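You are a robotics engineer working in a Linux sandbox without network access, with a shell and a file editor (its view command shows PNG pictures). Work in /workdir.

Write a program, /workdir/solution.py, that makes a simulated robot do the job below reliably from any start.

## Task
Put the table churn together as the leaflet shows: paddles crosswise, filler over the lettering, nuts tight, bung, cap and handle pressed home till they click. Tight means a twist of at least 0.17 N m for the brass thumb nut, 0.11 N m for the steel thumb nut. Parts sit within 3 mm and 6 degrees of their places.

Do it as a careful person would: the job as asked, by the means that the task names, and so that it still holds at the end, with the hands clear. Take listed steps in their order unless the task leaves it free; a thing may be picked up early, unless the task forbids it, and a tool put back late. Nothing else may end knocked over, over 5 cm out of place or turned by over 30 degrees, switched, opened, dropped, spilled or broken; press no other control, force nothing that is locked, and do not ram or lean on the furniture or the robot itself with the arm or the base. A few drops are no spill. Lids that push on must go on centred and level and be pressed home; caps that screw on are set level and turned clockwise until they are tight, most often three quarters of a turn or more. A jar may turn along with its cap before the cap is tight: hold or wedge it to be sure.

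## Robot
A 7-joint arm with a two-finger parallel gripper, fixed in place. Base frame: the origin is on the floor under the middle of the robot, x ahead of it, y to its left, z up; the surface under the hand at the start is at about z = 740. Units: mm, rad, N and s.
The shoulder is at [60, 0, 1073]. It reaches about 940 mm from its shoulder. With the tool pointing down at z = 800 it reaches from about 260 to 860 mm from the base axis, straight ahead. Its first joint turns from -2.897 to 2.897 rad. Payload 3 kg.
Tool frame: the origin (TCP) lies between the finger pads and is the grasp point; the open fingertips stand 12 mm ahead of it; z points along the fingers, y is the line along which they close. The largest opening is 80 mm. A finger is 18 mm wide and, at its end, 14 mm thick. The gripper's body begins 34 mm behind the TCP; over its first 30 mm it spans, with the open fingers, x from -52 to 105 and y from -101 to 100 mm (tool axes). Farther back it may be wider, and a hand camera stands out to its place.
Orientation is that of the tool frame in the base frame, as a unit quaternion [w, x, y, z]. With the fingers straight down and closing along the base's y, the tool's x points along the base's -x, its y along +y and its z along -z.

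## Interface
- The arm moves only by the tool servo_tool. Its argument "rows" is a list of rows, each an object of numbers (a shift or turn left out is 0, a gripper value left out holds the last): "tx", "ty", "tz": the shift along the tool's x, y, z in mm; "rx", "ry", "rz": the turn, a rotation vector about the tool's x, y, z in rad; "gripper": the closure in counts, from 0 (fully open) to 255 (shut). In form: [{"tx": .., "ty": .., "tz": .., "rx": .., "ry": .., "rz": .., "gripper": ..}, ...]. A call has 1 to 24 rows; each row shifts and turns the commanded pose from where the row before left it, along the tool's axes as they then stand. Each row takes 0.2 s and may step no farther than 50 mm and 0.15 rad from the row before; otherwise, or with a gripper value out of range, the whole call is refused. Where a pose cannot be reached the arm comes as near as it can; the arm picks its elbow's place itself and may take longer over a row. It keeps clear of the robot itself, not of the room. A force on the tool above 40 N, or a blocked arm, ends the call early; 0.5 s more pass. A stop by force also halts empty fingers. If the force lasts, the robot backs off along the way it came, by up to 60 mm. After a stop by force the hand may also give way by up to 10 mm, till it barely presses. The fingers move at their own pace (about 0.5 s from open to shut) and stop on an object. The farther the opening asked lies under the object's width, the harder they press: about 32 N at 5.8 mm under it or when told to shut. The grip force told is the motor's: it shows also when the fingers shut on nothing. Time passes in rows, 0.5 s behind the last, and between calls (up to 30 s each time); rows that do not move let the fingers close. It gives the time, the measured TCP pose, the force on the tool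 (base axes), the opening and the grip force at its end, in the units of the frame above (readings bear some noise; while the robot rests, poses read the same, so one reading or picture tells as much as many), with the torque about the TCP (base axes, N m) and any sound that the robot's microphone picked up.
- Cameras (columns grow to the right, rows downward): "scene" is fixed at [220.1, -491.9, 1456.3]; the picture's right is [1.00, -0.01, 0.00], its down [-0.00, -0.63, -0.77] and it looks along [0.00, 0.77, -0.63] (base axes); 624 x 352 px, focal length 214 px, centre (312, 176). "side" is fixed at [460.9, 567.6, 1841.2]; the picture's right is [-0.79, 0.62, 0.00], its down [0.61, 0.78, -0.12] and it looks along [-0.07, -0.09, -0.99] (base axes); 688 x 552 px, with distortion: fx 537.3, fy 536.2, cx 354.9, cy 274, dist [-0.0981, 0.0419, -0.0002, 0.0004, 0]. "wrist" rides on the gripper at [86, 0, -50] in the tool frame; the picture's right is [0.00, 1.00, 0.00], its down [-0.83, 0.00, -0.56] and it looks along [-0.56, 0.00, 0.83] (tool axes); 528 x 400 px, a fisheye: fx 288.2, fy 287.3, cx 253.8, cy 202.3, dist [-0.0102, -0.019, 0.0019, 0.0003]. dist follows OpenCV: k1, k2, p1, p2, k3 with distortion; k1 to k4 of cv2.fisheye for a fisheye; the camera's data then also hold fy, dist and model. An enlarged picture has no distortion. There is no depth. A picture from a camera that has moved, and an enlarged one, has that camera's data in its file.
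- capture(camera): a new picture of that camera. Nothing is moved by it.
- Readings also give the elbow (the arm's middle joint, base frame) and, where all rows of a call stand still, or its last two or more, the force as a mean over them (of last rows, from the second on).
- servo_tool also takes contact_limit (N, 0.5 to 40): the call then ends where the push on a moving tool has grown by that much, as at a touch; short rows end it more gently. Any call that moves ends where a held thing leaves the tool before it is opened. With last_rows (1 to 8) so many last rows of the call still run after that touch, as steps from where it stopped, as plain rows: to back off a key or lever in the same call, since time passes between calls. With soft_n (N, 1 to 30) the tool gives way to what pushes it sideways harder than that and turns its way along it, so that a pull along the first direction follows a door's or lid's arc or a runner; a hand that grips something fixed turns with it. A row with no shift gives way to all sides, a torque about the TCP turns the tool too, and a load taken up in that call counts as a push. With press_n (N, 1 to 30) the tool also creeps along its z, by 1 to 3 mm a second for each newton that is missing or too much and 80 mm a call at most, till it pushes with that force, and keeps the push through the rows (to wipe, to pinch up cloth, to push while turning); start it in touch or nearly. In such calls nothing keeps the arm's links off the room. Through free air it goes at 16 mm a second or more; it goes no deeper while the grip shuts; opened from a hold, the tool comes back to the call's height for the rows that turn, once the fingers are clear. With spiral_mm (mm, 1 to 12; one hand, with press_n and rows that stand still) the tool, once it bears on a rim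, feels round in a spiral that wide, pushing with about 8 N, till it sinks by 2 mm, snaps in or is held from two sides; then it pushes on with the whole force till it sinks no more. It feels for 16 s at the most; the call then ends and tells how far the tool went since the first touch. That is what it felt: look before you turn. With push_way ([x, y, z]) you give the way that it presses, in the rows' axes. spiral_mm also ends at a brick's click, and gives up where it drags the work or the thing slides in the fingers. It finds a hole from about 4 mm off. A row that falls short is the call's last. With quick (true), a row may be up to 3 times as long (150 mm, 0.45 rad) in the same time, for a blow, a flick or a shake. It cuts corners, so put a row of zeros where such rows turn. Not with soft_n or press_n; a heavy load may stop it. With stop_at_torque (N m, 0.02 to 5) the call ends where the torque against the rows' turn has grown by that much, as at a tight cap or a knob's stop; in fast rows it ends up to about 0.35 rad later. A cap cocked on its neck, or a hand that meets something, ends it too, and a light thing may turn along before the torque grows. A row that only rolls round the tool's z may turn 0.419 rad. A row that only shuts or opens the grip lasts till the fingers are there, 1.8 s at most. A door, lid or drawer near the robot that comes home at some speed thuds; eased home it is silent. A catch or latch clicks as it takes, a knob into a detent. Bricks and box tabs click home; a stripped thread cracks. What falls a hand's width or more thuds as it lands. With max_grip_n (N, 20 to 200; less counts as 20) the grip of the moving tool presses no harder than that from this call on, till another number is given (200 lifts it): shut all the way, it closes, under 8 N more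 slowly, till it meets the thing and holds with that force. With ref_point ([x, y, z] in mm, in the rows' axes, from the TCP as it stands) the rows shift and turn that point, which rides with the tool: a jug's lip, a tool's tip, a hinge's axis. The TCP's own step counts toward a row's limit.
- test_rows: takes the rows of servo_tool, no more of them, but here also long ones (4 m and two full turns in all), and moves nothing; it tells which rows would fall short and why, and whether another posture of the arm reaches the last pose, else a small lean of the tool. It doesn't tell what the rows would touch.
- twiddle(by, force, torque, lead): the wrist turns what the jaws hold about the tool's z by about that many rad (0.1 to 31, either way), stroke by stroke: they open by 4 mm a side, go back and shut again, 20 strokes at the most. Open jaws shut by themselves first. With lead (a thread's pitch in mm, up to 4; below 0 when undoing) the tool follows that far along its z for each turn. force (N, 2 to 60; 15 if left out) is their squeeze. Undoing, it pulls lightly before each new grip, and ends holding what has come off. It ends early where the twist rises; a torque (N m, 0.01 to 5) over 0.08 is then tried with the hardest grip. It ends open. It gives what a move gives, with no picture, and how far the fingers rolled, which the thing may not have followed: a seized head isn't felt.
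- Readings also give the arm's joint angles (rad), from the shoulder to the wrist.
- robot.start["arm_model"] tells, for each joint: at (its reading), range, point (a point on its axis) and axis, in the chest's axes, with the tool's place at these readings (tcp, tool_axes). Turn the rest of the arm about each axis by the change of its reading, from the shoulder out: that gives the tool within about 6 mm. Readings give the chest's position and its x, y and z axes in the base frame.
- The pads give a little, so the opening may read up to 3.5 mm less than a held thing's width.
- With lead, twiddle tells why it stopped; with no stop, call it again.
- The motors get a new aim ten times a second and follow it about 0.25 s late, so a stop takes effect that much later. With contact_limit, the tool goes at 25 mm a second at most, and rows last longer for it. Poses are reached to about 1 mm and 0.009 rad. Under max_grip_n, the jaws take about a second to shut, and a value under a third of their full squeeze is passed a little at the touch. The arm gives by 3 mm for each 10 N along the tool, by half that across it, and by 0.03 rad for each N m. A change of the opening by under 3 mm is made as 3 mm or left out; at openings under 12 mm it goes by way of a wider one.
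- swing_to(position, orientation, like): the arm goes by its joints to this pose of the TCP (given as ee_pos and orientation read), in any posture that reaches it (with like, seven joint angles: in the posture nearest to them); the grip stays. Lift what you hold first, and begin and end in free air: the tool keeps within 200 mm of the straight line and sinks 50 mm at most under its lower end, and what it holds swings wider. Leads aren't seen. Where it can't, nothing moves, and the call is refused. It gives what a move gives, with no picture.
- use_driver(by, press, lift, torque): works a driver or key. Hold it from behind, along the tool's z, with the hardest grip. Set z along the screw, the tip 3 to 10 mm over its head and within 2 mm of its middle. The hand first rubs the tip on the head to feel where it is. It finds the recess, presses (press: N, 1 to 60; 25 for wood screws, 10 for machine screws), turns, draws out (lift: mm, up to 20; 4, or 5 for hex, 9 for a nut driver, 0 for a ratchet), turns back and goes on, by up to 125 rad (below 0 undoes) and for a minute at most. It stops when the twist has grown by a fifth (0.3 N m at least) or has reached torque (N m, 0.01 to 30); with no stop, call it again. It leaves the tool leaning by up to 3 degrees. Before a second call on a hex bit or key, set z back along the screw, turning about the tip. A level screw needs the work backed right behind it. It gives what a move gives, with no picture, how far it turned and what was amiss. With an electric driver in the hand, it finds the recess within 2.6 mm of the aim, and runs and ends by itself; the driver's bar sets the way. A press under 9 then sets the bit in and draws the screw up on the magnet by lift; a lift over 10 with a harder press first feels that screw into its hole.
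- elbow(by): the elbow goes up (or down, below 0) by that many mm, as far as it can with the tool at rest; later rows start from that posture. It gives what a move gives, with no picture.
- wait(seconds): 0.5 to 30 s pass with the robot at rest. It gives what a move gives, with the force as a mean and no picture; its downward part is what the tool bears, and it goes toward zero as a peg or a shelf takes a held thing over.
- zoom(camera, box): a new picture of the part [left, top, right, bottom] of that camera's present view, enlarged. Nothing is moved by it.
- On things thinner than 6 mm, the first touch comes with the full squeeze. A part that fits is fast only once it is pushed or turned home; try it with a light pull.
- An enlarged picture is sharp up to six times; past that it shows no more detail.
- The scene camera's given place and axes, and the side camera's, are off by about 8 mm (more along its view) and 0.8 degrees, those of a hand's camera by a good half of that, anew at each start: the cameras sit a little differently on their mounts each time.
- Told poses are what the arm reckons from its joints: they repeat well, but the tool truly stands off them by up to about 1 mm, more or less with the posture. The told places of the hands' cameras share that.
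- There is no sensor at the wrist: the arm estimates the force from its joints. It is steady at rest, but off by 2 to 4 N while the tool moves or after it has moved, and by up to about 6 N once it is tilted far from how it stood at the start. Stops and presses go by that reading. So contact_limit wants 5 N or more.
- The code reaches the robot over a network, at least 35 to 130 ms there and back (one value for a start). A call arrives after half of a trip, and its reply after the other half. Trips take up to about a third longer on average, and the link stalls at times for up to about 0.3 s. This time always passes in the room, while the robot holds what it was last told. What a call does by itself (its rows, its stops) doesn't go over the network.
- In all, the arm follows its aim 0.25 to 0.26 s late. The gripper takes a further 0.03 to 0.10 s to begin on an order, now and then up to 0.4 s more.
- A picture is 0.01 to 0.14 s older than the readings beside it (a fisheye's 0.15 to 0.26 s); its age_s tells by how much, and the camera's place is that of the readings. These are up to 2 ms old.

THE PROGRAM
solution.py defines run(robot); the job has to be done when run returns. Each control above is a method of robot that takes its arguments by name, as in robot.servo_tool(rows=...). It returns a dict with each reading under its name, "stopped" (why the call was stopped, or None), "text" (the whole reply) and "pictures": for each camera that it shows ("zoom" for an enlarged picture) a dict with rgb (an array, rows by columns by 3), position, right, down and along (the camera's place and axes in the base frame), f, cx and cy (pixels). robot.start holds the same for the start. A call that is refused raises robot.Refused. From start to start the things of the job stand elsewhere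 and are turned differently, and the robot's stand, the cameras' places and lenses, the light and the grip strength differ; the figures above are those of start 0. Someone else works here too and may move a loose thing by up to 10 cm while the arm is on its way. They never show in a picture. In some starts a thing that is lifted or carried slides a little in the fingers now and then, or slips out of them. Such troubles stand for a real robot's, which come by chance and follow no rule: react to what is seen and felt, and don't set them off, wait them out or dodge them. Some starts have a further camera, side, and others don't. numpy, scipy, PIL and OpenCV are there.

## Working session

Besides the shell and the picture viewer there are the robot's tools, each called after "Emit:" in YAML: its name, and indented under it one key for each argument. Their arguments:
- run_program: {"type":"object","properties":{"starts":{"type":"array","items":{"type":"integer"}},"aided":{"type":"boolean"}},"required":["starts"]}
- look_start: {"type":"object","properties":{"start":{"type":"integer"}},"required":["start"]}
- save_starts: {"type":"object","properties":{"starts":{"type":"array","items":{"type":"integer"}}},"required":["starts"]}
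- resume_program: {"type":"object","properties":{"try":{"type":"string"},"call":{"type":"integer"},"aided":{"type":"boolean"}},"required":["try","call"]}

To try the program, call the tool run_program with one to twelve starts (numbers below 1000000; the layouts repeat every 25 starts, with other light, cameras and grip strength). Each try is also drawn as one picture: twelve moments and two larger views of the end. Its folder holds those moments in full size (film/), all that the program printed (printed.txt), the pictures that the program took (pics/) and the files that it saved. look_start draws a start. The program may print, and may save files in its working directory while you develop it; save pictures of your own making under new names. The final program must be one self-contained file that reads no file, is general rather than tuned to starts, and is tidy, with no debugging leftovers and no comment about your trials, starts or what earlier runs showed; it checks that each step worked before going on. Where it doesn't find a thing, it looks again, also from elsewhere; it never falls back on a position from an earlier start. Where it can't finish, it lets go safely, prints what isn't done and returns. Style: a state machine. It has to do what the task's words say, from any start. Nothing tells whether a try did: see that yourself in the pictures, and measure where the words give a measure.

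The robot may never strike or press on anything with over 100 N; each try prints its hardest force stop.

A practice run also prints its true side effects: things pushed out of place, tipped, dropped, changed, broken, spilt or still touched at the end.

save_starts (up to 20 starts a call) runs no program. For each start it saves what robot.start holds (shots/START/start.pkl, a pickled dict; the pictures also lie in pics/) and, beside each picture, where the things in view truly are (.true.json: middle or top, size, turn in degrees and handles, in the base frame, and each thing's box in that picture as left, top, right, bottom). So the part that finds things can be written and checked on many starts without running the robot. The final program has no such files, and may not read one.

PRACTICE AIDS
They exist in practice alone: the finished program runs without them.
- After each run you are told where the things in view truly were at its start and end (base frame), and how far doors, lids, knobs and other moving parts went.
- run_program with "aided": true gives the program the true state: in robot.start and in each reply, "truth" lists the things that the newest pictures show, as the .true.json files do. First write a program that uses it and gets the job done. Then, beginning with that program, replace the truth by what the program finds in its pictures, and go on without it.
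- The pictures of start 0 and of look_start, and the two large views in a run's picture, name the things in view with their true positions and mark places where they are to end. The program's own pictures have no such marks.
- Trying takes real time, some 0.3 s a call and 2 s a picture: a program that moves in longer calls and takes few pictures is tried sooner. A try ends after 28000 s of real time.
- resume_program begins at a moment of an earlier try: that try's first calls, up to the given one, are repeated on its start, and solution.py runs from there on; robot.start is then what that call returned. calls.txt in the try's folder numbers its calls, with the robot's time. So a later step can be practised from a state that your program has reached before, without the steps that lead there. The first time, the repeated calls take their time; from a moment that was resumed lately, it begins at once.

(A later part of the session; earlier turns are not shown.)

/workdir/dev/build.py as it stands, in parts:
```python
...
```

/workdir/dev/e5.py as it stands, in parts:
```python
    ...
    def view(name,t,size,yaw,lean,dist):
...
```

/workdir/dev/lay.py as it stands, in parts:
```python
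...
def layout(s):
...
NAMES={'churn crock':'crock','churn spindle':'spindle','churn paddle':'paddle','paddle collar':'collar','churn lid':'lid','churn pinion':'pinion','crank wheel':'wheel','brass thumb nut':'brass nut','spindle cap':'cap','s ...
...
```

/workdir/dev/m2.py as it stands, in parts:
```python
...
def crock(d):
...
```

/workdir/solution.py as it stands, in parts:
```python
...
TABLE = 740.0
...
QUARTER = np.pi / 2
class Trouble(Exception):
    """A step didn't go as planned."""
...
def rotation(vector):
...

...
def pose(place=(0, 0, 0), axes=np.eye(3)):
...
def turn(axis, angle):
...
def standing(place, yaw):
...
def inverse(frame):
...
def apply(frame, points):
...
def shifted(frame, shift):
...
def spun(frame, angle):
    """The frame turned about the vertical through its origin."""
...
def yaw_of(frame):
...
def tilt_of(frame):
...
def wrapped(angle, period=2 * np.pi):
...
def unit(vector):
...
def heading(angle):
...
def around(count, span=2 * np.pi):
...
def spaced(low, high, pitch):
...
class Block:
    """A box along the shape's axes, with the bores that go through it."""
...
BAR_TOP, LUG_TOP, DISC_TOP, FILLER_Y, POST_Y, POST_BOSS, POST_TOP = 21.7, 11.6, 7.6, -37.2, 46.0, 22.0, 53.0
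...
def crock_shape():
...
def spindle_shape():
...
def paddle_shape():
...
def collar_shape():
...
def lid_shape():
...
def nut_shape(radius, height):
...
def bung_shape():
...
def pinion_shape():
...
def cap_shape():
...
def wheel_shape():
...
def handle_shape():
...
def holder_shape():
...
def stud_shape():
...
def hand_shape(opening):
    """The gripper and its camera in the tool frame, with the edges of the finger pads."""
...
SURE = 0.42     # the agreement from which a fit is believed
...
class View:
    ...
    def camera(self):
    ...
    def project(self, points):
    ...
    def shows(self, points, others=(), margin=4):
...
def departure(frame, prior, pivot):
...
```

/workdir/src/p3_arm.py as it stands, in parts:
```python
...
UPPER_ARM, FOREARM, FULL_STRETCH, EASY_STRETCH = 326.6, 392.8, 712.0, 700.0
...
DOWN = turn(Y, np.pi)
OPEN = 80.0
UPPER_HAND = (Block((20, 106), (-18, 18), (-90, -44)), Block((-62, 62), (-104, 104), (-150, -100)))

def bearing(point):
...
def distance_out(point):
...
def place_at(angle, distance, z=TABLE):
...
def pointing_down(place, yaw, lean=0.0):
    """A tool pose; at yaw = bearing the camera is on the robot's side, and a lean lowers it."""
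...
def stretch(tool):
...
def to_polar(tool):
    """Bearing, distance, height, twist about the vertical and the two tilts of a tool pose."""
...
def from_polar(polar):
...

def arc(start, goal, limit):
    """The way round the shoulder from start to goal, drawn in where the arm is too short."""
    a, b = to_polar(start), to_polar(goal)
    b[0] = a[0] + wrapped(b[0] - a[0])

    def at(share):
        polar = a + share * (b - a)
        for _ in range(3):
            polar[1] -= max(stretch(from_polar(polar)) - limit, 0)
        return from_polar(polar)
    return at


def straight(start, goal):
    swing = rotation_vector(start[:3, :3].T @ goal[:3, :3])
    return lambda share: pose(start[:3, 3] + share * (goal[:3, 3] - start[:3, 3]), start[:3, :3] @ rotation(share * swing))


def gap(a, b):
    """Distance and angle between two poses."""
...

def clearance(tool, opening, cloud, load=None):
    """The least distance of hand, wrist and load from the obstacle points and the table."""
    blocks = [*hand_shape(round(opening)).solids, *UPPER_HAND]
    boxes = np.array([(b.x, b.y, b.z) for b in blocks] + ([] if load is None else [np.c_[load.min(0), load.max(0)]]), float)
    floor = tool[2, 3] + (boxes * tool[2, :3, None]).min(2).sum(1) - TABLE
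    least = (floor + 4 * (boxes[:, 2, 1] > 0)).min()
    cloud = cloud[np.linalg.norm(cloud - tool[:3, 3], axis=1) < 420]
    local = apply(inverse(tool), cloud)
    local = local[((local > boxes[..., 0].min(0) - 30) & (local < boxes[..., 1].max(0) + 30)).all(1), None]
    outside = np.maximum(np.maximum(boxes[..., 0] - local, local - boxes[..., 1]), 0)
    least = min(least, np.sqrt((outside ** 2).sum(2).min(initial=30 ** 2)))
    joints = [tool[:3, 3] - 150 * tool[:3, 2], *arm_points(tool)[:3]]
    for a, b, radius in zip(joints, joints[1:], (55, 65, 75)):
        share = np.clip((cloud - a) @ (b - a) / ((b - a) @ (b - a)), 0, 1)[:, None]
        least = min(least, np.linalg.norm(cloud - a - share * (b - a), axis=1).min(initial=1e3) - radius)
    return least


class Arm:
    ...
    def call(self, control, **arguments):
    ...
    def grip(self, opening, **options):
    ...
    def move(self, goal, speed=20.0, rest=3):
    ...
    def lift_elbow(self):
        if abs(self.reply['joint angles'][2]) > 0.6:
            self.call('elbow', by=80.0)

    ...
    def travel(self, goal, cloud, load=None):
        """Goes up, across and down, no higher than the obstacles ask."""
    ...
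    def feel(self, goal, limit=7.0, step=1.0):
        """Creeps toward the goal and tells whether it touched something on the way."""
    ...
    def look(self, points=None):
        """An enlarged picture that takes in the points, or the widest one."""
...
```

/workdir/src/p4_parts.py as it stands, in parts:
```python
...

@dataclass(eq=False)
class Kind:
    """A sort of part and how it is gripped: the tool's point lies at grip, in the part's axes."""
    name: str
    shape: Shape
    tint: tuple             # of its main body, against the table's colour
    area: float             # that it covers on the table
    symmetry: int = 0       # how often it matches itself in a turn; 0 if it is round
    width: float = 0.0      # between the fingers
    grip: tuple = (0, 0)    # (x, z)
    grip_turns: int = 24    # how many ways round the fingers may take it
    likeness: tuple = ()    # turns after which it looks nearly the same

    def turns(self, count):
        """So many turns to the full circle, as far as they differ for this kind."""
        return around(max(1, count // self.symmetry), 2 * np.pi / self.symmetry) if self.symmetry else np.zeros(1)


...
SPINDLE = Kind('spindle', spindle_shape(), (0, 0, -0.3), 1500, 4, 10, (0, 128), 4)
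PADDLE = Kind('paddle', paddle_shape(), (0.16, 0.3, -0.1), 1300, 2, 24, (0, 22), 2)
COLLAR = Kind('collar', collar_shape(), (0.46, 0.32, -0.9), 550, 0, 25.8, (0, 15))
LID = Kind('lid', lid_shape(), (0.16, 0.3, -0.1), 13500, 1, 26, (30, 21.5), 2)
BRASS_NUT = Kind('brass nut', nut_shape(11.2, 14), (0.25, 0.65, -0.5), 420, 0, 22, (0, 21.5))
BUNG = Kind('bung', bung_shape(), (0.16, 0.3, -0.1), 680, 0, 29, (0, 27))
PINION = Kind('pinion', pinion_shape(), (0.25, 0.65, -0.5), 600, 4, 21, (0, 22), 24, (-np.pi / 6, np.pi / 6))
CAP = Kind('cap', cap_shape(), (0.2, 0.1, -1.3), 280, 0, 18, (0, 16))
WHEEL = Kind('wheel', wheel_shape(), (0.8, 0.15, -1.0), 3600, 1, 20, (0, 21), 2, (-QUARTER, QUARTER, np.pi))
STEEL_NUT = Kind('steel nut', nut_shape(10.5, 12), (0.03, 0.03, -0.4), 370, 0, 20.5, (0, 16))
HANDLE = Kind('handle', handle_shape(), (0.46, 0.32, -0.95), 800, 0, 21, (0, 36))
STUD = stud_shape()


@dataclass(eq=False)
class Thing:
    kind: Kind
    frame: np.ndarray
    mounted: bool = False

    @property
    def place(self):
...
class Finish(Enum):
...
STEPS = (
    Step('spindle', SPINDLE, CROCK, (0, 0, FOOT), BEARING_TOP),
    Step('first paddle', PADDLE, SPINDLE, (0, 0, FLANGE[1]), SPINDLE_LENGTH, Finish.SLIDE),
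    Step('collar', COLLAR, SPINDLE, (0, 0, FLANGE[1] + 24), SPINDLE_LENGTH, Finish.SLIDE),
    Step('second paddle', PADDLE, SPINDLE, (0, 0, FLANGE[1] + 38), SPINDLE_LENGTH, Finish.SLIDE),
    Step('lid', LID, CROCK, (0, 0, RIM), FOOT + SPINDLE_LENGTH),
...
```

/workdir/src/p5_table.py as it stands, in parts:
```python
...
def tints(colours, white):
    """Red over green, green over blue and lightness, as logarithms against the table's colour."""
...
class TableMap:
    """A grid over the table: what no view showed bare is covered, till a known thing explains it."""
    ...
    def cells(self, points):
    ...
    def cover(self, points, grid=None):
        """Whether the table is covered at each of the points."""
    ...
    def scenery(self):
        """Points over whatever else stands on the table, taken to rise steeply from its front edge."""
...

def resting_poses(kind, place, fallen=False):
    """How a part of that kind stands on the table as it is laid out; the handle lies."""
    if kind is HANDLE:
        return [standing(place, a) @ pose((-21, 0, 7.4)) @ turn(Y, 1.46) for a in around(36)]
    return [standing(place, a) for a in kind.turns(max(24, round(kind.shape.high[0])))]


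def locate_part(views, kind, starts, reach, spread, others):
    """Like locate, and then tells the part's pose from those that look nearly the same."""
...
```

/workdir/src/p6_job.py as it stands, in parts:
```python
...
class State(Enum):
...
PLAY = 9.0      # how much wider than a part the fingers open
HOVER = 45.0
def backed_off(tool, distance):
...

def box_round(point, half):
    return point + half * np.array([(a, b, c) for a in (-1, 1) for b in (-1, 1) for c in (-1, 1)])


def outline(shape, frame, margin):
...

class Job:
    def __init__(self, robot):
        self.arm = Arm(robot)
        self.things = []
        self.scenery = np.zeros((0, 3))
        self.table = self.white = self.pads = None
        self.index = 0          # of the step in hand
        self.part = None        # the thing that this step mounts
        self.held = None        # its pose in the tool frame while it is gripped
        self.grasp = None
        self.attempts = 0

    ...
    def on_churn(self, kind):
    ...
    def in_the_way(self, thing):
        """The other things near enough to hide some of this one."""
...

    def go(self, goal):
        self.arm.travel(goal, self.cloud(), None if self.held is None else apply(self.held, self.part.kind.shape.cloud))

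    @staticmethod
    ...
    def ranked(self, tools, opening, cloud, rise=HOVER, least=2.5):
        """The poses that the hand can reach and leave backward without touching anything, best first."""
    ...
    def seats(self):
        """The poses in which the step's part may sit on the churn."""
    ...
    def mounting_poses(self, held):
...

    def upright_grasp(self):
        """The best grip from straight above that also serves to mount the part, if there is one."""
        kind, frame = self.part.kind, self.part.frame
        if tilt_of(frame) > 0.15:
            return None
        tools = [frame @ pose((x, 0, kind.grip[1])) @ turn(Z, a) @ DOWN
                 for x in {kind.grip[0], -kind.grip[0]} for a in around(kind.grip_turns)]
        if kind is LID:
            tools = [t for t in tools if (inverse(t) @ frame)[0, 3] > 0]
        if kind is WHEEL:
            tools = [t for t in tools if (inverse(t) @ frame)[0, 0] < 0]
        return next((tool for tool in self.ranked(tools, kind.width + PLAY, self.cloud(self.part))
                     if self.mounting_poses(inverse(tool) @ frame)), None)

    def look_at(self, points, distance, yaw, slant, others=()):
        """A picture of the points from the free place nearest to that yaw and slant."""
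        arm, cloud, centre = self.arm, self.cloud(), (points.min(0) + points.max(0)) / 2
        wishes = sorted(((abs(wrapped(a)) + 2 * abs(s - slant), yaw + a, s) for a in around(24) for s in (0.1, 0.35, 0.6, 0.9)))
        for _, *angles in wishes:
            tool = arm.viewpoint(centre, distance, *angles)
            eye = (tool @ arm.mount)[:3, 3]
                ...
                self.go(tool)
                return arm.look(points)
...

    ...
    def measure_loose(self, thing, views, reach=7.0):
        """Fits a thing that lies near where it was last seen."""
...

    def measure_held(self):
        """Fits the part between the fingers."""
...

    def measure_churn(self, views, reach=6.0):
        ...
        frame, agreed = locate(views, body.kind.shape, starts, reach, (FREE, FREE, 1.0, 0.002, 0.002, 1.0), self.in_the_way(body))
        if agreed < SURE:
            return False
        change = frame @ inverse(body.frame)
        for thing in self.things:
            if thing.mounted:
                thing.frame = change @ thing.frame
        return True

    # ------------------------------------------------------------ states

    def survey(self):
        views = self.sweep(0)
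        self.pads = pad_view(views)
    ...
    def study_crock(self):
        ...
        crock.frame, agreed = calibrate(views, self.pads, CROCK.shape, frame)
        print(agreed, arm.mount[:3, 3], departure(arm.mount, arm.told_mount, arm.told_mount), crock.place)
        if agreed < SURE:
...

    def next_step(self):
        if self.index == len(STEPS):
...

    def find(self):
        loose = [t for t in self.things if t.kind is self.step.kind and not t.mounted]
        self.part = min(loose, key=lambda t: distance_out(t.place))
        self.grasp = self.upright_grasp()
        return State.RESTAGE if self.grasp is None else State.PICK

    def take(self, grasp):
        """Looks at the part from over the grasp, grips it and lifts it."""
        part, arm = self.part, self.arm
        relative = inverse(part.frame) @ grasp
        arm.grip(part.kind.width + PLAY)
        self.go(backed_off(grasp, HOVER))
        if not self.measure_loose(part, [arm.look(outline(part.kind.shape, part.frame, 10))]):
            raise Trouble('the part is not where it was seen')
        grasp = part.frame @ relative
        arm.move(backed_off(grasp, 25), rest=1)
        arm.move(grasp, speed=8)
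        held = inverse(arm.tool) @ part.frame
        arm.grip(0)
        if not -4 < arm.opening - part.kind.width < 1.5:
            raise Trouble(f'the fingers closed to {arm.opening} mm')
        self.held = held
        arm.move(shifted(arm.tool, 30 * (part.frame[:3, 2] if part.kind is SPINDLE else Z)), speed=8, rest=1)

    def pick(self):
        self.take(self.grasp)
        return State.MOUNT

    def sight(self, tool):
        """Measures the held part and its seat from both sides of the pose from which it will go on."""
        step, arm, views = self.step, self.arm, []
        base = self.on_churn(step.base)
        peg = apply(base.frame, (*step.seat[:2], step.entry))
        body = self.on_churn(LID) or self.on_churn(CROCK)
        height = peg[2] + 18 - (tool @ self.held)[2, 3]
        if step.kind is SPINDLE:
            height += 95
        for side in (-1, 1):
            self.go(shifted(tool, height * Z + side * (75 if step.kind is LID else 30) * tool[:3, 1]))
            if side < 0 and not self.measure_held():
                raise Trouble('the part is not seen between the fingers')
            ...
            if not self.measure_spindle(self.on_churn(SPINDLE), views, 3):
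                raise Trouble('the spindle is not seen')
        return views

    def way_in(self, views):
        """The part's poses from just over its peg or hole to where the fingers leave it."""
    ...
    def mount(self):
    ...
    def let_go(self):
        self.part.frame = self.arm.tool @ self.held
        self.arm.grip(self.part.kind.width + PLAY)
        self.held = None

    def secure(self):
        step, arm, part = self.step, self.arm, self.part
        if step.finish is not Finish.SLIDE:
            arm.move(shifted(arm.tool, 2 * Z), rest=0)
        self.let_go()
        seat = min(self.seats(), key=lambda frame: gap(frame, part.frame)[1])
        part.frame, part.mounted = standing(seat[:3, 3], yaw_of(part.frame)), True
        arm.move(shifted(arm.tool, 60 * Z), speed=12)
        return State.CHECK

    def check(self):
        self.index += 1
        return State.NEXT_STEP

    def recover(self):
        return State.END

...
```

Emit:
run_program:
  starts: [0]
  aided: true

```text
start 0: the program ran to its end; ended at 191 s after 95 calls; force stops 0; side effects: none; picture: runs/013_start0/film.png
truly, at the start (base frame, mm): churn crock middle [515.0, 509.0, 804.0], turned 175.0 degrees; churn spindle middle [382.0, 635.0, 821.0], turned -47.0 degrees; churn paddle middle [330.0, 786.0, 752.0], turned -46.0 degrees; churn paddle middle [176.0, 628.0, 752.0], turned 133.0 degrees; paddle collar middle [449.0, 331.0, 747.0], turned 157.0 degrees; churn lid middle [674.0, 219.0, 767.0], turned 151.0 degrees; churn pinion middle [321.0, 610.0, 750.0], turned 135.0 degrees; crank wheel middle [510.0, 284.0, 760.0], turned -122.0 degrees; brass thumb nut middle [329.0, 537.0, 747.0], turned -165.0 degrees; brass thumb nut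 middle [419.0, 373.0, 747.0], turned 63.0 degrees; spindle cap middle [255.0, 510.0, 748.0], turned -86.0 degrees; steel thumb nut middle [651.0, 56.0, 746.0], turned -98.0 degrees; crank handle middle [770.0, 379.0, 750.0], turned 174.0 degrees; filler bung middle [253.0, 424.0, 752.0], turned -74.0 degrees
truly, at the end (base frame, mm): churn crock middle [515.0, 509.0, 804.0], turned 175.0 degrees; churn spindle middle [382.0, 635.0, 821.0], turned -47.0 degrees; churn paddle middle [330.0, 786.0, 752.0], turned -46.0 degrees; churn paddle middle [176.0, 628.0, 752.0], turned 133.0 degrees; paddle collar middle [449.0, 331.0, 747.0], turned 157.0 degrees; churn lid middle [674.0, 219.0, 767.0], turned 151.0 degrees; churn pinion middle [321.0, 610.0, 750.0], turned 135.0 degrees; crank wheel middle [510.0, 284.0, 760.0], turned -122.0 degrees; brass thumb nut middle [329.0, 537.0, 747.0], turned -165.0 degrees; brass thumb nut middle [419.0, 373.0, 747.0], turned 63.0 degrees; spindle cap middle [255.0, 510.0, 748.0], turned -86.0 degrees; steel thumb nut middle [651.0, 56.0, 746.0], turned -98.0 degrees; crank handle middle [770.0, 379.0, 750.0], turned 174.0 degrees; filler bung middle [253.0, 424.0, 752.0], turned -74.0 degrees; spindle holder middle [385.0, 637.0, 749.0], turned -62.0 degrees
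=[0.3, 0.5, -0.7] M=[-0.22, -0.12, 0.11] w=80.0 {'out of reach, approached as far as the arm can': 'row 1'} 
   #44 elbow {'by': 80, 'q': [0.703, 0.202, -0.649, 1.939, -0.065, 1.204, -0.822]}  p=[618.5, 20.8, 1031.6] F=[-1.4, 1.2, 0.1] M=[-0.16, -0.11, -0.05] w=80.0 {'out of reach, approached as far as the arm can': 'row 1'} 
== study_crock [spindle] call 68
   fit#78 crock 0.67 [513.76 509.55 740.24] yaw 174.8 tilt 0.0 (0.2s)
0.644854742823077 [ 92.33189439  -3.05387496 -54.09285075] [-2.36989220e+00 -2.45889734e+00 -7.05493566e+00 -4.77178932e-03
  1.11543263e-03  5.46545755e-04] [514.43393056 509.45006972 739.96288499]
== next_step [spindle] call 78
   #79 servo_tool  [191] p=[543.3, 499.8, 965.0] F=[0.4, 1.1, -1.6] M=[-0.22, 0.12, 0.12] w=19.7  
none 3.141592653589793 -0.8
none 3.141592653589793 -1.0
none 3.141592653589793 -1.15
   #82 servo_tool {'contact_limit': 6}  p=[39.9, 679.9, 795.2] F=[1.7, 0.3, 0.7] M=[-0.15, 0.06, 0.4] w=19.7  
   #83 servo_tool {'contact_limit': 6}  p=[40.4, 680.3, 760.6] F=[1.6, 0.6, -0.1] M=[-0.09, 0.06, 0.13] w=19.7  
   #84 servo_tool {'contact_limit': 6}  p=[40.2, 680.4, 754.7] F=[2.0, 0.2, -0.5] M=[-0.15, 0.17, 0.15] w=19.7 {'stopped in row 8': "the force on the tool changed by as much as was asked; the commanded pose now lies on the row's line, as far along as the tool got"} stopped in row 8: the force on the tool changed by as much as was asked; the commanded pose now lies on the row's line, as far along as the tool got
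   #85 wait {'seconds': 0.5}  p=[40.2, 680.5, 754.7] F=[2.0, 0.2, -0.8] M=[-0.14, 0.18, 0.14] w=19.7  
LEAN 0 0.6 103 True 14.700000000000045 0.6032787391800208 [2.0, 0.2, -0.8] [-0.14, 0.18, 0.14] [1.548, 0.867, 0.105, 1.953, 0.255, -0.29, -0.276]
   #90 servo_tool {'contact_limit': 6}  p=[40.2, 679.8, 794.4] F=[2.5, -0.4, -0.8] M=[-0.12, 0.03, 0.34] w=19.7  
   #91 servo_tool {'contact_limit': 6}  p=[40.2, 679.7, 768.4] F=[1.5, -1.8, -0.3] M=[0.0, 0.11, 0.33] w=19.7 {'stopped in row 20': "the force on the tool changed by as much as was asked; the commanded pose now lies on the row's line, as far along as the tool got"} stopped in row 20: the force on the tool changed by as much as was asked; the commanded pose now lies on the row's line, as far along as the tool got
   #92 wait {'seconds': 0.5}  p=[40.2, 679.8, 768.5] F=[1.4, -2.1, 0.8] M=[-0.09, 0.13, 0.31] w=19.7  
LEAN 0 0.75 103 True 28.5 0.7436431756894352 [1.4, -2.1, 0.8] [-0.09, 0.13, 0.31] [1.492, 0.888, 0.161, 1.991, 0.197, -0.489, -0.264]
```

```bash
cd /workdir; grep -h -i -A3 "test_rows\|would fall\|all rows" runs/00[3-8]*/printed.txt | head -20; grep -l test_rows runs/*/solution.py; python3 - <<'E'
p='src/p3_arm.py'; s=open(p).read()
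s=s.replace("UPPER_HAND = (Block((20, 106), (-18, 18), (-90, -44)), Block((-62, 62), (-104, 104), (-150, -100)))",
"UPPER_HAND = (Block((20, 94), (-18, 18), (-90, -45)), Block((94, 107), (-18, 18), (-90, -60)),\n              Block((-62, 62), (-104, 104), (-150, -100)))")
s=s.replace("self.call('elbow', by=80.0)","self.call('elbow', by=60.0)")
open(p,'w').write(s)
p='src/p5_table.py'; s=open(p).read()
s=s.replace('''def resting_poses(''','''def lettering(view, frame, others):
    """The share of blue on the crock's wall at its -y side, or None if the view doesn't face that."""
    ways = np.array([heading(a - QUARTER) for a in spaced(-0.55, 0.55, 0.015)])
    points = apply(frame, np.vstack([63.2 * ways + z * Z for z in spaced(18, 62, 1)]))
    shown = view.shows(points, [(CROCK.shape, frame), *others])
    if shown.mean() < 0.5 or unit(view.camera[:3, 3] - points.mean(0)) @ frame[:3, 1] > -0.25:
        return None
    colours = view.colours(view.project(points[shown])[None])[0]
    return np.mean(tints(colours, np.median(colours, 0))[:, :2].sum(1) < -0.3)


def resting_poses(''')
open(p,'w').write(s)

p='src/p6_job.py'; s=open(p).read()
a=s.index("        print(agreed, arm.mount"); b=s.index("    def next_step")
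s=s[:a]+'''        if agreed < SURE:
            raise Trouble('the crock is not where it was seen')
        sides = [crock.frame, spun(crock.frame, np.pi)]
        blue = [max([share for view in views if (share := lettering(view, side, self.in_the_way(crock))) is not None],
                    default=None) for side in sides]
        print('   calib', round(agreed, 2), arm.mount[:3, 3].round(2), departure(arm.mount, arm.told_mount, arm.told_mount)[3:].round(4), crock.place.round(1), blue)
        if blue == [None, None]:
            raise Trouble("the crock's sides are not seen")
        crock.frame = sides[np.argmax([0.03 if share is None else share for share in blue])]
        return State.NEXT_STEP

'''+s[b:]
a=s.index("    def upright_grasp"); b=s.index("    def look_at")
s=s[:a]+'''    def upright_grasp(self, frame):
        """The best grip from straight above that also serves to mount the part, if there is one."""
        kind = self.part.kind
        if tilt_of(frame) > 0.15:
            return None
        tools = [frame @ pose((x, 0, kind.grip[1])) @ turn(Z, a) @ DOWN
                 for x in {kind.grip[0], -kind.grip[0]} for a in around(kind.grip_turns)]
        if kind is LID:
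            tools = [t for t in tools if (inverse(t) @ frame)[0, 3] > 0]
        if kind is WHEEL:
            tools = [t for t in tools if (inverse(t) @ frame)[0, 0] < 0]
        return next((Grasp(tool, kind.width) for tool in self.ranked(tools, kind.width + PLAY, self.cloud(self.part))
                     if self.mounting_poses(inverse(tool) @ frame)), None)

    def leaning_grasps(self):
        """All free grips with the fingers closing level and the hand leaning, best first."""
        kind, frame, grasps = self.part.kind, self.part.frame, []
        lying = abs(frame[2, 2]) < 0.7
        for point, width, play in kind.pinches:
            centre, across = apply(frame, point), frame[:3, 1] if play < QUARTER else np.cross(Z, frame[:3, 2])
            yaws = around(24) if play == QUARTER and not lying else [
                np.arctan2(across[1], across[0]) + side * QUARTER + a for side in (-1, 1)
                for a in ([0] if lying else spaced(-play, play, 0.25))]
            tools = [clear_of_table(pointing_down(centre, yaw, lean), 11) for yaw in yaws for lean in spaced(-0.9, 0.6, 0.1)]
            tools = [tool for tool in tools if tool is not None]
            cloud = np.vstack([self.cloud(self.part), self.part.cloud[np.linalg.norm(self.part.cloud - centre, axis=1) > 30]])
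            grasps += [Grasp(tool, width) for tool in self.ranked(tools, width + PLAY, cloud, 25)]
        return grasps

    def free_spots(self):
        """Places in easy reach where the part may be set down, the roomiest first."""
        reach = np.linalg.norm(self.part.kind.shape.cloud[:, :2], axis=1).max() + 12
        cloud, ring = self.cloud(self.part)[:, :2], np.array([heading(a) for a in around(16)])
        spots = [place_at(a, r) for a in spaced(-1.3, 2.1, 0.06) for r in spaced(440, 720, 35)]
        spots = [spot for spot in spots if not self.table.cover(spot + (reach + 35) * ring).any()]
        rooms = np.array([np.linalg.norm(cloud - spot[:2], axis=1).min() - reach for spot in spots])
        costs = [abs(distance_out(spot) - 590) + 0.3 * np.linalg.norm(spot - self.part.place) for spot in spots]
        return [spots[i] for i in np.argsort(costs - 4 * np.minimum(rooms, 80)) if rooms[i] > 0]

    def plan_restaging(self):
        """A grip and a pose on the table from which the part is better to take: upright, if that can be."""
        kind, frame = self.part.kind, self.part.frame
        grasps, spots, cloud = self.leaning_grasps(), self.free_spots()[:12], self.cloud(self.part)
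        tilt = tilt_of(frame)
        for aim in ([0.0] if tilt < 0.15 else [0.0, 0.1, 0.2, tilt] if tilt < 2.2 else [QUARTER, 1.8, tilt]):
            for grasp in grasps:
                held = inverse(grasp.tool) @ frame
                tipped = min((pose(axes=rotation(a * grasp.tool[:3, 1])) @ frame for a in (aim - tilt, tilt - aim)), key=tilt_of)
                tipped = shifted(tipped, (TABLE - apply(tipped, kind.shape.cloud)[:, 2].min()) * Z)
                if height_over_table(tipped @ inverse(held), grasp.width + PLAY) < -1:
                    continue
                for spot in spots:
                    ends = [spun(shifted(tipped, (spot - apply(tipped, kind.shape.middle)) * (1, 1, 0)), a) for a in around(12)]
                    for tool in self.ranked([shifted(end, 3 * Z) @ inverse(held) for end in ends], grasp.width + PLAY, cloud, 25, 1.5):
                        if aim > 0.3 or self.upright_grasp(standing((tool @ held)[:3, 3] - 3 * Z, yaw_of(tool @ held))):
                            return grasp, tool
        raise Trouble('there is no way to take the part')

'''+s[b:]
s=s.replace('''def box_round(''','''def clear_of_table(tool, most):
    """The pose backed off, by most at the most, till the hand is clear of the table; else None."""
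    tools = (backed_off(tool, back) for back in spaced(3, most, 0.5))
    return next((tool for tool in tools if height_over_table(tool, OPEN) > 2.6), None)


def box_round(''')
s=s.replace('''class Job:''','''@dataclass
class Grasp:
    tool: np.ndarray
    width: float


class Job:''')
a=s.index("    def find(self)"); b=s.index("    def sight(")
s=s[:a]+'''    def find(self):
        loose = [t for t in self.things if t.kind is self.step.kind and not t.mounted]
        self.part = min(loose, key=lambda t: distance_out(t.place))
        self.grasp = self.upright_grasp(self.part.frame)
        return State.RESTAGE if self.grasp is None else State.PICK

    def take(self):
        """Looks at the part from over the grasp, grips it and lifts it."""
        part, arm, (tool, width) = self.part, self.arm, (self.grasp.tool, self.grasp.width)
        relative = inverse(part.frame) @ tool
        arm.grip(width + PLAY)
        self.go(shifted(backed_off(tool, 25), (HOVER - 25) * Z))
        if not self.measure_loose(part, [arm.look(outline(part.kind.shape, part.frame, 10))]):
            raise Trouble('the part is not where it was seen')
        tool = part.frame @ relative
        if part.kind is not SPINDLE:
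            tool[2, 3] = self.grasp.tool[2, 3]
        arm.move(backed_off(tool, 25), rest=1)
        arm.move(tool, speed=8)
        held = inverse(arm.tool) @ part.frame
        arm.grip(0)
        if not -4 < arm.opening - width < 1.5:
            raise Trouble(f'the fingers closed to {arm.opening} mm')
        self.held = held
        arm.move(shifted(arm.tool, 30 * (part.frame[:3, 2] if part.kind is SPINDLE else Z)), speed=8, rest=1)

    def restage(self):
        """Sets a part down again where it stands upright and in easy reach."""
        arm, part = self.arm, self.part
        self.grasp, tool = self.plan_restaging()
        end = tool @ inverse(self.grasp.tool) @ part.frame
        self.take()
        self.go(shifted(tool, 35 * Z))
        if not self.measure_held():
            raise Trouble('the part is not seen between the fingers')
        tool = pose(tool[:3, 3], (end @ inverse(self.held))[:3, :3])
        arm.move(shifted(tool, 35 * Z), rest=1)
        arm.move(shifted(tool, 8 * Z), speed=8)
        arm.feel(shifted(tool, -12 * Z), 5)
        arm.move(shifted(arm.tool, 1.5 * Z), rest=2)
        self.let_go()
        arm.move(backed_off(arm.tool, 25), speed=8, rest=0)
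        arm.move(shifted(arm.tool, 30 * Z), rest=0)
        if tilt_of(part.frame) < 0.3:
            part.frame = standing((*part.place[:2], TABLE), yaw_of(part.frame))
        return State.FIND

    def pick(self):
        self.take()
        return State.MOUNT

'''+s[b:]
s=s.replace("self.arm.grip(self.part.kind.width + PLAY)\n        self.held = None","self.held = None\n        self.arm.grip(self.grasp.width + PLAY)")
s=s.replace('''        for side in (-1, 1):
            self.go(shifted(tool, height * Z + side * (75 if step.kind is LID else 30) * tool[:3, 1]))
            if side < 0 and not self.measure_held():''','''        stands = [shifted(tool, height * Z + side * (75 if step.kind is LID else 30) * tool[:3, 1]) for side in (-1, 1)]
        stands.sort(key=lambda stand: gap(stand, arm.tool)[0])
        for stand in stands:
            while clearance(stand, arm.opening, self.cloud(), self.load()) < 13:
                stand = shifted(stand, 5 * Z)
            self.go(drawn_in(stand, FULL_STRETCH))
            if views and not self.measure_held():''')
s=s.replace('''    def go(self, goal):
        self.arm.travel(goal, self.cloud(), None if self.held is None else apply(self.held, self.part.kind.shape.cloud))
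''','''    def load(self):
        return None if self.held is None else apply(self.held, self.part.kind.shape.cloud)

    def go(self, goal):
        self.arm.travel(goal, self.cloud(), self.load())
''')
s=s.replace('''                raise Trouble('the spindle is not seen')
''','''                raise Trouble('the spindle is not seen')
        if step.base is WHEEL and not self.measure_wheel(views):
            raise Trouble('the wheel is not seen')
''')
s=s.replace('''    def measure_held(self):''','''    def measure_wheel(self, views):
        """Fits the wheel, which turns on its post."""
        wheel = self.on_churn(WHEEL)
        starts = [spun(wheel.frame, a) for a in around(60)]
        frame, agreed = locate_part(views, WHEEL, starts, 1.0, (0.6, 0.6, 0.6, 0.01, 0.01, 1.0), self.in_the_way(wheel))
        if agreed >= SURE:
            wheel.frame = frame
        return agreed >= SURE

    def measure_held(self):''')
a=s.index("    def secure(self)"); b=s.index("    def check(")
s=s[:a]+'''    def secure(self):
        step, arm, part = self.step, self.arm, self.part
        if step.finish is Finish.SCREW:
            self.screw()
        else:
            if step.finish is Finish.PRESS:
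                self.press()
            if step.finish is not Finish.SLIDE:
                arm.move(shifted(arm.tool, 2 * Z), rest=0)
            self.let_go()
        seat = min(self.seats(), key=lambda frame: gap(frame, part.frame)[1])
        part.frame, part.mounted = standing(seat[:3, 3], yaw_of(part.frame)), True
        arm.move(shifted(arm.tool, 60 * Z), speed=12)
        return State.CHECK

'''+s[b:]
open(p,'w').write(s)

p='src/p3_arm.py'; s=open(p).read()
a=s.index("def arc("); b=s.index("def straight(")
s=s[:a]+'''def drawn_in(tool, limit):
    """The pose moved toward the shoulder's axis as far as the arm is too short for it."""
    for _ in range(3):
        tool = shifted(tool, -max(stretch(tool) - limit, 0) * heading(bearing(tool[:3, 3])))
    return tool


def arc(start, goal, limit):
    """The way round the shoulder from start to goal."""
    a, b = to_polar(start), to_polar(goal)
    b[0] = a[0] + wrapped(b[0] - a[0])
    return lambda share: drawn_in(from_polar(a + share * (b - a)), limit)


'''+s[b:]
a=s.index("def clearance("); b=s.index("    cloud = cloud[np.linalg.norm(cloud - tool")
s=s[:a]+'''def hand_boxes(opening):
    return np.array([(b.x, b.y, b.z) for b in (*hand_shape(round(opening)).solids, *UPPER_HAND)], float)


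def height_over_table(tool, opening):
    return tool[2, 3] + (hand_boxes(opening) * tool[2, :3, None]).min(2).sum(1).min() - TABLE


def clearance(tool, opening, cloud, load=None):
    """The least distance of hand, wrist and load from the obstacle points and the table."""
    boxes, least = hand_boxes(opening), height_over_table(tool, opening) + 1
    if load is not None:
        boxes = np.concatenate([boxes, [np.c_[load.min(0), load.max(0)]]])
        least = min(least, apply(tool, load)[:, 2].min() - TABLE)
'''+s[b:]
open(p,'w').write(s)

p='src/p4_parts.py'; s=open(p).read()
a=s.index("@dataclass(eq=False)\nclass Kind"); b=s.index("STUD = stud_shape()")
s=s[:a]+'''@dataclass(eq=False)
class Kind:
    """A sort of part and how it is gripped, in its own axes."""
    name: str
    shape: Shape
    tint: tuple             # of its main body, against the table's colour
    area: float             # that it covers on the table
    symmetry: int = 0       # how often it matches itself in a turn; 0 if it is round
    width: float = 0.0      # between the fingers
    grip: tuple = (0, 0)    # (x, z) of the tool's point for a grip from straight above
    grip_turns: int = 24    # how many ways round the fingers may take it so
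    pinches: tuple = ()     # for a leaning grip: (point, width, how far the fingers may turn from y)
    likeness: tuple = ()    # turns after which it looks nearly the same

    def turns(self, count):
        """So many turns to the full circle, as far as they differ for this kind."""
        return around(max(1, count // self.symmetry), 2 * np.pi / self.symmetry) if self.symmetry else np.zeros(1)


def round_kind(name, shape, tint, area, width, grip, waist, symmetry=0, likeness=()):
    return Kind(name, shape, tint, area, symmetry, width, (0, grip), 24, (((0, 0, waist), width, QUARTER),), likeness)


PALE_WOOD, DARK_WOOD, BRASS, STEEL = (0.16, 0.3, -0.1), (0.46, 0.32, -0.9), (0.25, 0.65, -0.5), (0.03, 0.03, -0.4)
CROCK = Kind('crock', crock_shape(), (0.5, 0.42, -0.9), 14000, 2)
HOLDER = Kind('spindle holder', holder_shape(), (0.3, 0.28, -0.45), 3700, 4)
SPINDLE = Kind('spindle', spindle_shape(), STEEL, 1500, 4, 10, (0, 128), 4, (((0, 0, 122), 10, 0),))
PADDLE = Kind('paddle', paddle_shape(), PALE_WOOD, 1300, 2, 24, (0, 22), 2, (((0, 0, 16), 24, 0.5),))
LID = Kind('lid', lid_shape(), PALE_WOOD, 13500, 1, 26, (30, 21.5), 2,
           (((20, 0, 20), 26, 0), ((-20, 0, 20), 26, 0), ((0, POST_Y, 34), 8, QUARTER)))
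WHEEL = Kind('wheel', wheel_shape(), (0.8, 0.15, -1.0), 3600, 1, 20, (0, 21), 2,
             (((0, 0, 19), 20, 0.5),), (-QUARTER, QUARTER, np.pi))
COLLAR = round_kind('collar', collar_shape(), DARK_WOOD, 550, 25.8, 15, 8)
BRASS_NUT = round_kind('brass nut', nut_shape(11.2, 14), BRASS, 420, 22, 16, 8)
STEEL_NUT = round_kind('steel nut', nut_shape(10.5, 12), STEEL, 370, 20.5, 15, 7)
BUNG = round_kind('bung', bung_shape(), PALE_WOOD, 680, 29, 24, 16)
PINION = round_kind('pinion', pinion_shape(), BRASS, 600, 21, 22, 16, 4, (-np.pi / 6, np.pi / 6))
CAP = round_kind('cap', cap_shape(), (0.2, 0.1, -1.3), 280, 18, 16, 8)
HANDLE = round_kind('handle', handle_shape(), DARK_WOOD, 800, 21, 35, 30)
'''+s[b:]
open(p,'w').write(s)
E
cd dev; cat > x3.py <<'E'
def screw_test(self):
    arm=self.arm; nut=self.part
    def show(tag):
        print(tag,{k:v for k,v in arm.reply.items() if k in ('joint angles','time_s')},arm.reply['text'][-400:].replace('\n',' | ') if tag=='first' else '')
        v=arm.look(box_round(arm.tool[:3,3],30)); print([ (t['name'],t['centre'],t['yaw']) for t in SPY.truth if t['name'] in('brass thumb nut','churn crock') and t['centre'][2]>780])
    show('start')
    r=SPY.test_rows(rows=[{'tz':-100},{'tx':-900}]); print({k:v for k,v in r.items() if k!='pictures'})
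    r=SPY.test_rows(rows=[{'tz':-100}]); print({k:v for k,v in r.items() if k!='pictures'})
    arm.call('twiddle',by=1.0,force=15,torque=0.2,lead=1.0); show('first')
    arm.call('twiddle',by=6.3,force=15,torque=0.2,lead=1.0); show('second')
    arm.call('twiddle',by=12.6,force=15,torque=0.2,lead=1.0); show('third')
    raise Trouble('end')
Job.screw=screw_test
E
cat > plan.py <<'E'
from lib import *
from lay import layout,NAMES
KINDS={k.name:k for k in list(globals().values()) if isinstance(k,Kind)}
def truth_frame(t):
    kind=KINDS[NAMES[t['name']]]; c=np.array(t['centre']); yaw=np.radians(t['yaw'])
    if kind is HANDLE: F=standing(c,yaw)@turn(Y,-np.radians(t['tilt'])); return shifted(F,-21*F[:3,2])
    return standing((c[0],c[1],744.5 if kind is SPINDLE else TABLE),yaw)
def fake(s):
    st,T=layout(s); J=Job.__new__(Job); J.held=None; J.part=None; J.index=0
    J.things=[]
    for t in T:
        if t['name'] in NAMES and not any(np.linalg.norm(truth_frame(t)[:3,3]-x.place)<3 and x.kind.name==NAMES[t['name']] for x in J.things): J.things.append(Thing(KINDS[NAMES[t['name']]],truth_frame(t),t['name']=='churn crock'))
    P=np.array([t.place for t in J.things]); M=TableMap.__new__(TableMap); M.covered=np.ones((1100,1100),np.uint8)
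    hull=cv2.convexHull(np.int32(M.cells(P))); cv2.fillConvexPoly(M.covered,hull,0); cv2.polylines(M.covered,[hull],True,0,70)
    J.table=M; J.scenery=M.scenery(); return J
if __name__=='__main__':
  for s in ([int(a) for a in sys.argv[1:]] or range(25)):
    J=fake(s); out=[]; t0=time.time()
    for J.index,step in enumerate(STEPS):
        loose=[t for t in J.things if t.kind is step.kind and not t.mounted]
        if not loose: out.append(f'NO {step.name}'); break
        J.part=p=min(loose,key=lambda t:distance_out(t.place))
        for k in range(3):
            g=J.upright_grasp(p.frame)
            if g: break
            t=time.time()
            try: g,tool=J.plan_restaging()
            except Trouble: out.append(f'FAIL {step.name} r={distance_out(p.place):.0f} mountable={bool(J.mounting_poses(DOWN@pose((-step.kind.grip[0],0,-step.kind.grip[1]))))}'); break
            F=tool@inverse(g.tool)@p.frame; ln=lambda t:np.degrees(np.arcsin(-t[2,0])).round()
            out.append(f'{step.name} r={distance_out(p.place):.0f} w{g.width} lean {ln(g.tool):.0f}/{to_polar(g.tool)[3]:.1f}->{ln(tool):.0f}/{to_polar(tool)[3]:.1f} tilt {tilt_of(F):.1f} {time.time()-t:.0f}s')
            p.frame=shifted(F,-3*Z) if tilt_of(F)>.3 else standing((*F[:2,3],TABLE),yaw_of(F))
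        p.frame=J.seats()[0]; p.mounted=True
    print(s,f'{time.time()-t0:.0f}s',out,flush=True)
E
timeout 560 python3 plan.py
```

```text
would fall short: row 1 (row 1: the arm is stretched; short by 204.0 mm and 0.0 rad; no clear posture reaches the last pose from here)
{'stopped': None, 'text': 'every row is in reach', 'every row is in reach': '', 'pictures': {}}
runs/004_start0/solution.py
0 5s ['FAIL second paddle r=831 mountable=True', 'wheel r=532 w20 lean 0/0.4->0/-0.1 tilt 0.0 1s', 'FAIL handle r=788 mountable=True']
1 12s ['first paddle r=430 w24 lean 0/0.4->0/0.8 tilt 0.0 1s', 'second paddle r=629 w24 lean 6/-0.1->6/0.4 tilt 0.0 1s', 'FAIL lid r=830 mountable=True', 'second brass nut r=708 w22 lean -11/0.6->-11/-1.2 tilt 0.0 4s', 'wheel r=705 w20 lean 6/1.6->6/0.6 tilt 0.0 1s', 'handle r=545 w21 lean 11/2.1->-72/-1.1 tilt 0.0 1s']
2 7s ['second paddle r=813 w24 lean 23/0.3->23/0.2 tilt 0.0 0s', 'FAIL lid r=840 mountable=True', 'FAIL cap r=770 mountable=True', 'handle r=674 w21 lean 0/2.3->0/0.7 tilt 1.4 0s', 'handle r=594 w21 lean 0/0.7->0/-0.3 tilt 1.4 0s', 'handle r=565 w21 lean 11/2.9->-72/-1.9 tilt 0.0 1s']
3 6s ['FAIL second paddle r=800 mountable=True', 'wheel r=624 w20 lean 0/-0.8->0/0.4 tilt 0.0 1s', 'handle r=549 w21 lean 11/1.0->-72/1.0 tilt 0.0 1s']
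4 9s ['collar r=551 w25.8 lean -17/0.4->-17/0.3 tilt 0.0 2s', 'second paddle r=763 w24 lean 11/0.3->11/0.4 tilt 0.0 0s', 'lid r=676 w8 lean 34/-0.3->34/0.3 tilt 0.0 2s', 'FAIL handle r=563 mountable=True']
5 8s ['lid r=840 w8 lean 11/0.1->11/0.6 tilt 0.0 1s', 'FAIL first brass nut r=794 mountable=True', 'second brass nut r=814 w22 lean 17/0.1->17/0.3 tilt 0.0 1s', 'handle r=622 w21 lean 11/2.7->-72/2.0 tilt 0.0 1s']
6 8s ['FAIL second paddle r=646 mountable=True', 'FAIL lid r=749 mountable=True', 'handle r=470 w21 lean 0/-0.3->0/0.5 tilt 1.4 0s', 'handle r=562 w21 lean -40/0.5->43/-1.1 tilt 0.0 1s']
7 7s ['FAIL second paddle r=611 mountable=True', 'cap r=805 w18 lean 17/0.1->17/0.6 tilt 0.0 1s', 'wheel r=674 w20 lean 0/0.0->0/0.4 tilt 0.0 1s', 'handle r=438 w21 lean 11/0.3->-72/-1.8 tilt 0.0 1s']
```

```bash
cd /workdir/dev; cat >> x3.py <<'E'
def lean_test(self):
    arm=self.arm; cloud=self.cloud()
    arm.grip(20)
    for twist,lean in ((QUARTER,-0.8),(QUARTER,-1.0),(QUARTER,-1.2)):
        t=pointing_down(place_at(1.62,650,TABLE+70),1.62+twist,lean)
        self.go(t); hit=arm.feel(shifted(t,-65*Z),6,1.5); arm.call('wait',seconds=0.5)
        print('LEAN',twist,lean,hit,arm.tool[2,3]-TABLE,tilt_of(arm.tool@DOWN),arm.reply['wrist_force'],arm.reply['moment'],arm.reply['joint angles'],height_over_table(arm.tool,20))
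        arm.move(shifted(arm.tool,60*Z))
_ns=Job.next_step
def ns(self):
    if self.index==0: lean_test(self)
    return _ns(self)
Job.next_step=ns
E
python3 build.py dbg.py x3.py resume=013:0:next_step
```

```text
resume 013_start0 call 78
1669 lines
```

Emit:
resume_program:
  try: "013_start0"
  call: 78
  aided: true

```text
start 0: the program ran to its end; ended at 202 s after 19 calls; force stops 0; side effects: none; picture: runs/014_start0/film.png
truly, at the start (base frame, mm): churn crock middle [515.0, 509.0, 804.0], turned 175.0 degrees; churn spindle middle [382.0, 635.0, 821.0], turned -47.0 degrees; churn paddle middle [330.0, 786.0, 752.0], turned -46.0 degrees; churn paddle middle [176.0, 628.0, 752.0], turned 133.0 degrees; paddle collar middle [449.0, 331.0, 747.0], turned 157.0 degrees; churn lid middle [674.0, 219.0, 767.0], turned 151.0 degrees; churn pinion middle [321.0, 610.0, 750.0], turned 135.0 degrees; crank wheel middle [510.0, 284.0, 760.0], turned -122.0 degrees; brass thumb nut middle [329.0, 537.0, 747.0], turned -165.0 degrees; brass thumb nut middle [419.0, 373.0, 747.0], turned 63.0 degrees; spindle cap middle [255.0, 510.0, 748.0], turned -86.0 degrees; steel thumb nut middle [651.0, 56.0, 746.0], turned -98.0 degrees; crank handle middle [770.0, 379.0, 750.0], turned 174.0 degrees; filler bung middle [253.0, 424.0, 752.0], turned -74.0 degrees
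truly, at the end (base frame, mm): churn crock middle [515.0, 509.0, 804.0], turned 175.0 degrees; churn spindle middle [382.0, 635.0, 821.0], turned -47.0 degrees; churn paddle middle [330.0, 786.0, 752.0], turned -46.0 degrees; churn paddle middle [176.0, 628.0, 752.0], turned 133.0 degrees; paddle collar middle [449.0, 331.0, 747.0], turned 157.0 degrees; churn lid middle [674.0, 219.0, 767.0], turned 151.0 degrees; churn pinion middle [321.0, 610.0, 750.0], turned 135.0 degrees; crank wheel middle [510.0, 284.0, 760.0], turned -122.0 degrees; brass thumb nut middle [329.0, 537.0, 747.0], turned -165.0 degrees; brass thumb nut middle [419.0, 373.0, 747.0], turned 63.0 degrees; spindle cap middle [255.0, 510.0, 748.0], turned -86.0 degrees; steel thumb nut middle [651.0, 56.0, 746.0], turned -98.0 degrees; crank handle middle [770.0, 379.0, 750.0], turned 174.0 degrees; filler bung middle [253.0, 424.0, 752.0], turned -74.0 degrees; spindle holder middle [385.0, 637.0, 749.0], turned -62.0 degrees
 #88 servo_tool {'contact_limit': 6}  p=[28.8, 649.2, 775.0] F=[-2.1, 1.0, 0.6] M=[-0.11, 0.1, 0.06] w=19.7  
   #89 servo_tool {'contact_limit': 6}  p=[29.0, 649.5, 759.2] F=[1.4, -1.8, 0.4] M=[0.02, 0.47, 0.48] w=19.7 {'stopped in row 14': "the force on the tool changed by as much as was asked; the commanded pose now lies on the row's line, as far along as the tool got"} stopped in row 14: the force on the tool changed by as much as was asked; the commanded pose now lies on the row's line, as far along as the tool got
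   #90 wait {'seconds': 0.5}  p=[29.0, 649.5, 759.3] F=[1.2, -1.7, 0.3] M=[0.02, 0.45, 0.47] w=19.7  
LEAN 1.5707963267948966 -1.0 True 19.299999999999955 0.9997441200504447 [1.2, -1.7, 0.3] [0.02, 0.45, 0.47] [2.005, 0.991, -0.204, 1.511, -0.881, 1.162, -0.742] 5.17465222873841
   #94 servo_tool {'contact_limit': 6}  p=[27.9, 649.1, 773.3] F=[0.7, 0.3, 0.2] M=[-0.04, 0.18, 0.29] w=19.7  
   #95 servo_tool {'contact_limit': 6}  p=[28.0, 648.8, 771.9] F=[0.8, -0.4, 1.7] M=[-0.05, 0.39, 0.27] w=19.7 {'stopped in row 3': "the force on the tool changed by as much as was asked; the commanded pose now lies on the row's line, as far along as the tool got"} stopped in row 3: the force on the tool changed by as much as was asked; the commanded pose now lies on the row's line, as far along as the tool got
   #96 wait {'seconds': 0.5}  p=[28.0, 648.8, 772.0] F=[0.8, -0.4, 1.1] M=[-0.03, 0.35, 0.27] w=19.7  
LEAN 1.5707963267948966 -1.2 True 32.0 1.199331312862806 [0.8, -0.4, 1.1] [-0.03, 0.35, 0.27] [2.065, 1.059, -0.23, 1.435, -0.951, 1.333, -0.705] 10.470515361992284
== find [spindle] call 97
== pick [spindle] call 97
Traceback (most recent call last):
  File "solution.py", line 1635, in run
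    n,state,blob=RESUME; SPY=Spy(robot,n); job=thaw(SPY,pickle.loads(base64.b64decode(blob))); job.run(State[state.upper()])
                                                                                               ~~~~~~~^^^^^^^^^^^^^^^^^^^^^^
  File "solution.py", line 1100, in run
    state = getattr(self, state.name.lower())()
  File "solution.py", line 1624, in g
    print(f'== {name} [{self.step.name}] call {SPY.n}'); SPY.marks.append(dict(n=SPY.n,state=name,step=self.index,blob=pickle.dumps(freeze(self))))
                                                                                                                       ~~~~~~~~~~~~^^^^^^^^^^^^^^
_pickle.PicklingError: Can't pickle <class '<run_path>.Grasp'>: import of module '<run_path>' failed
```

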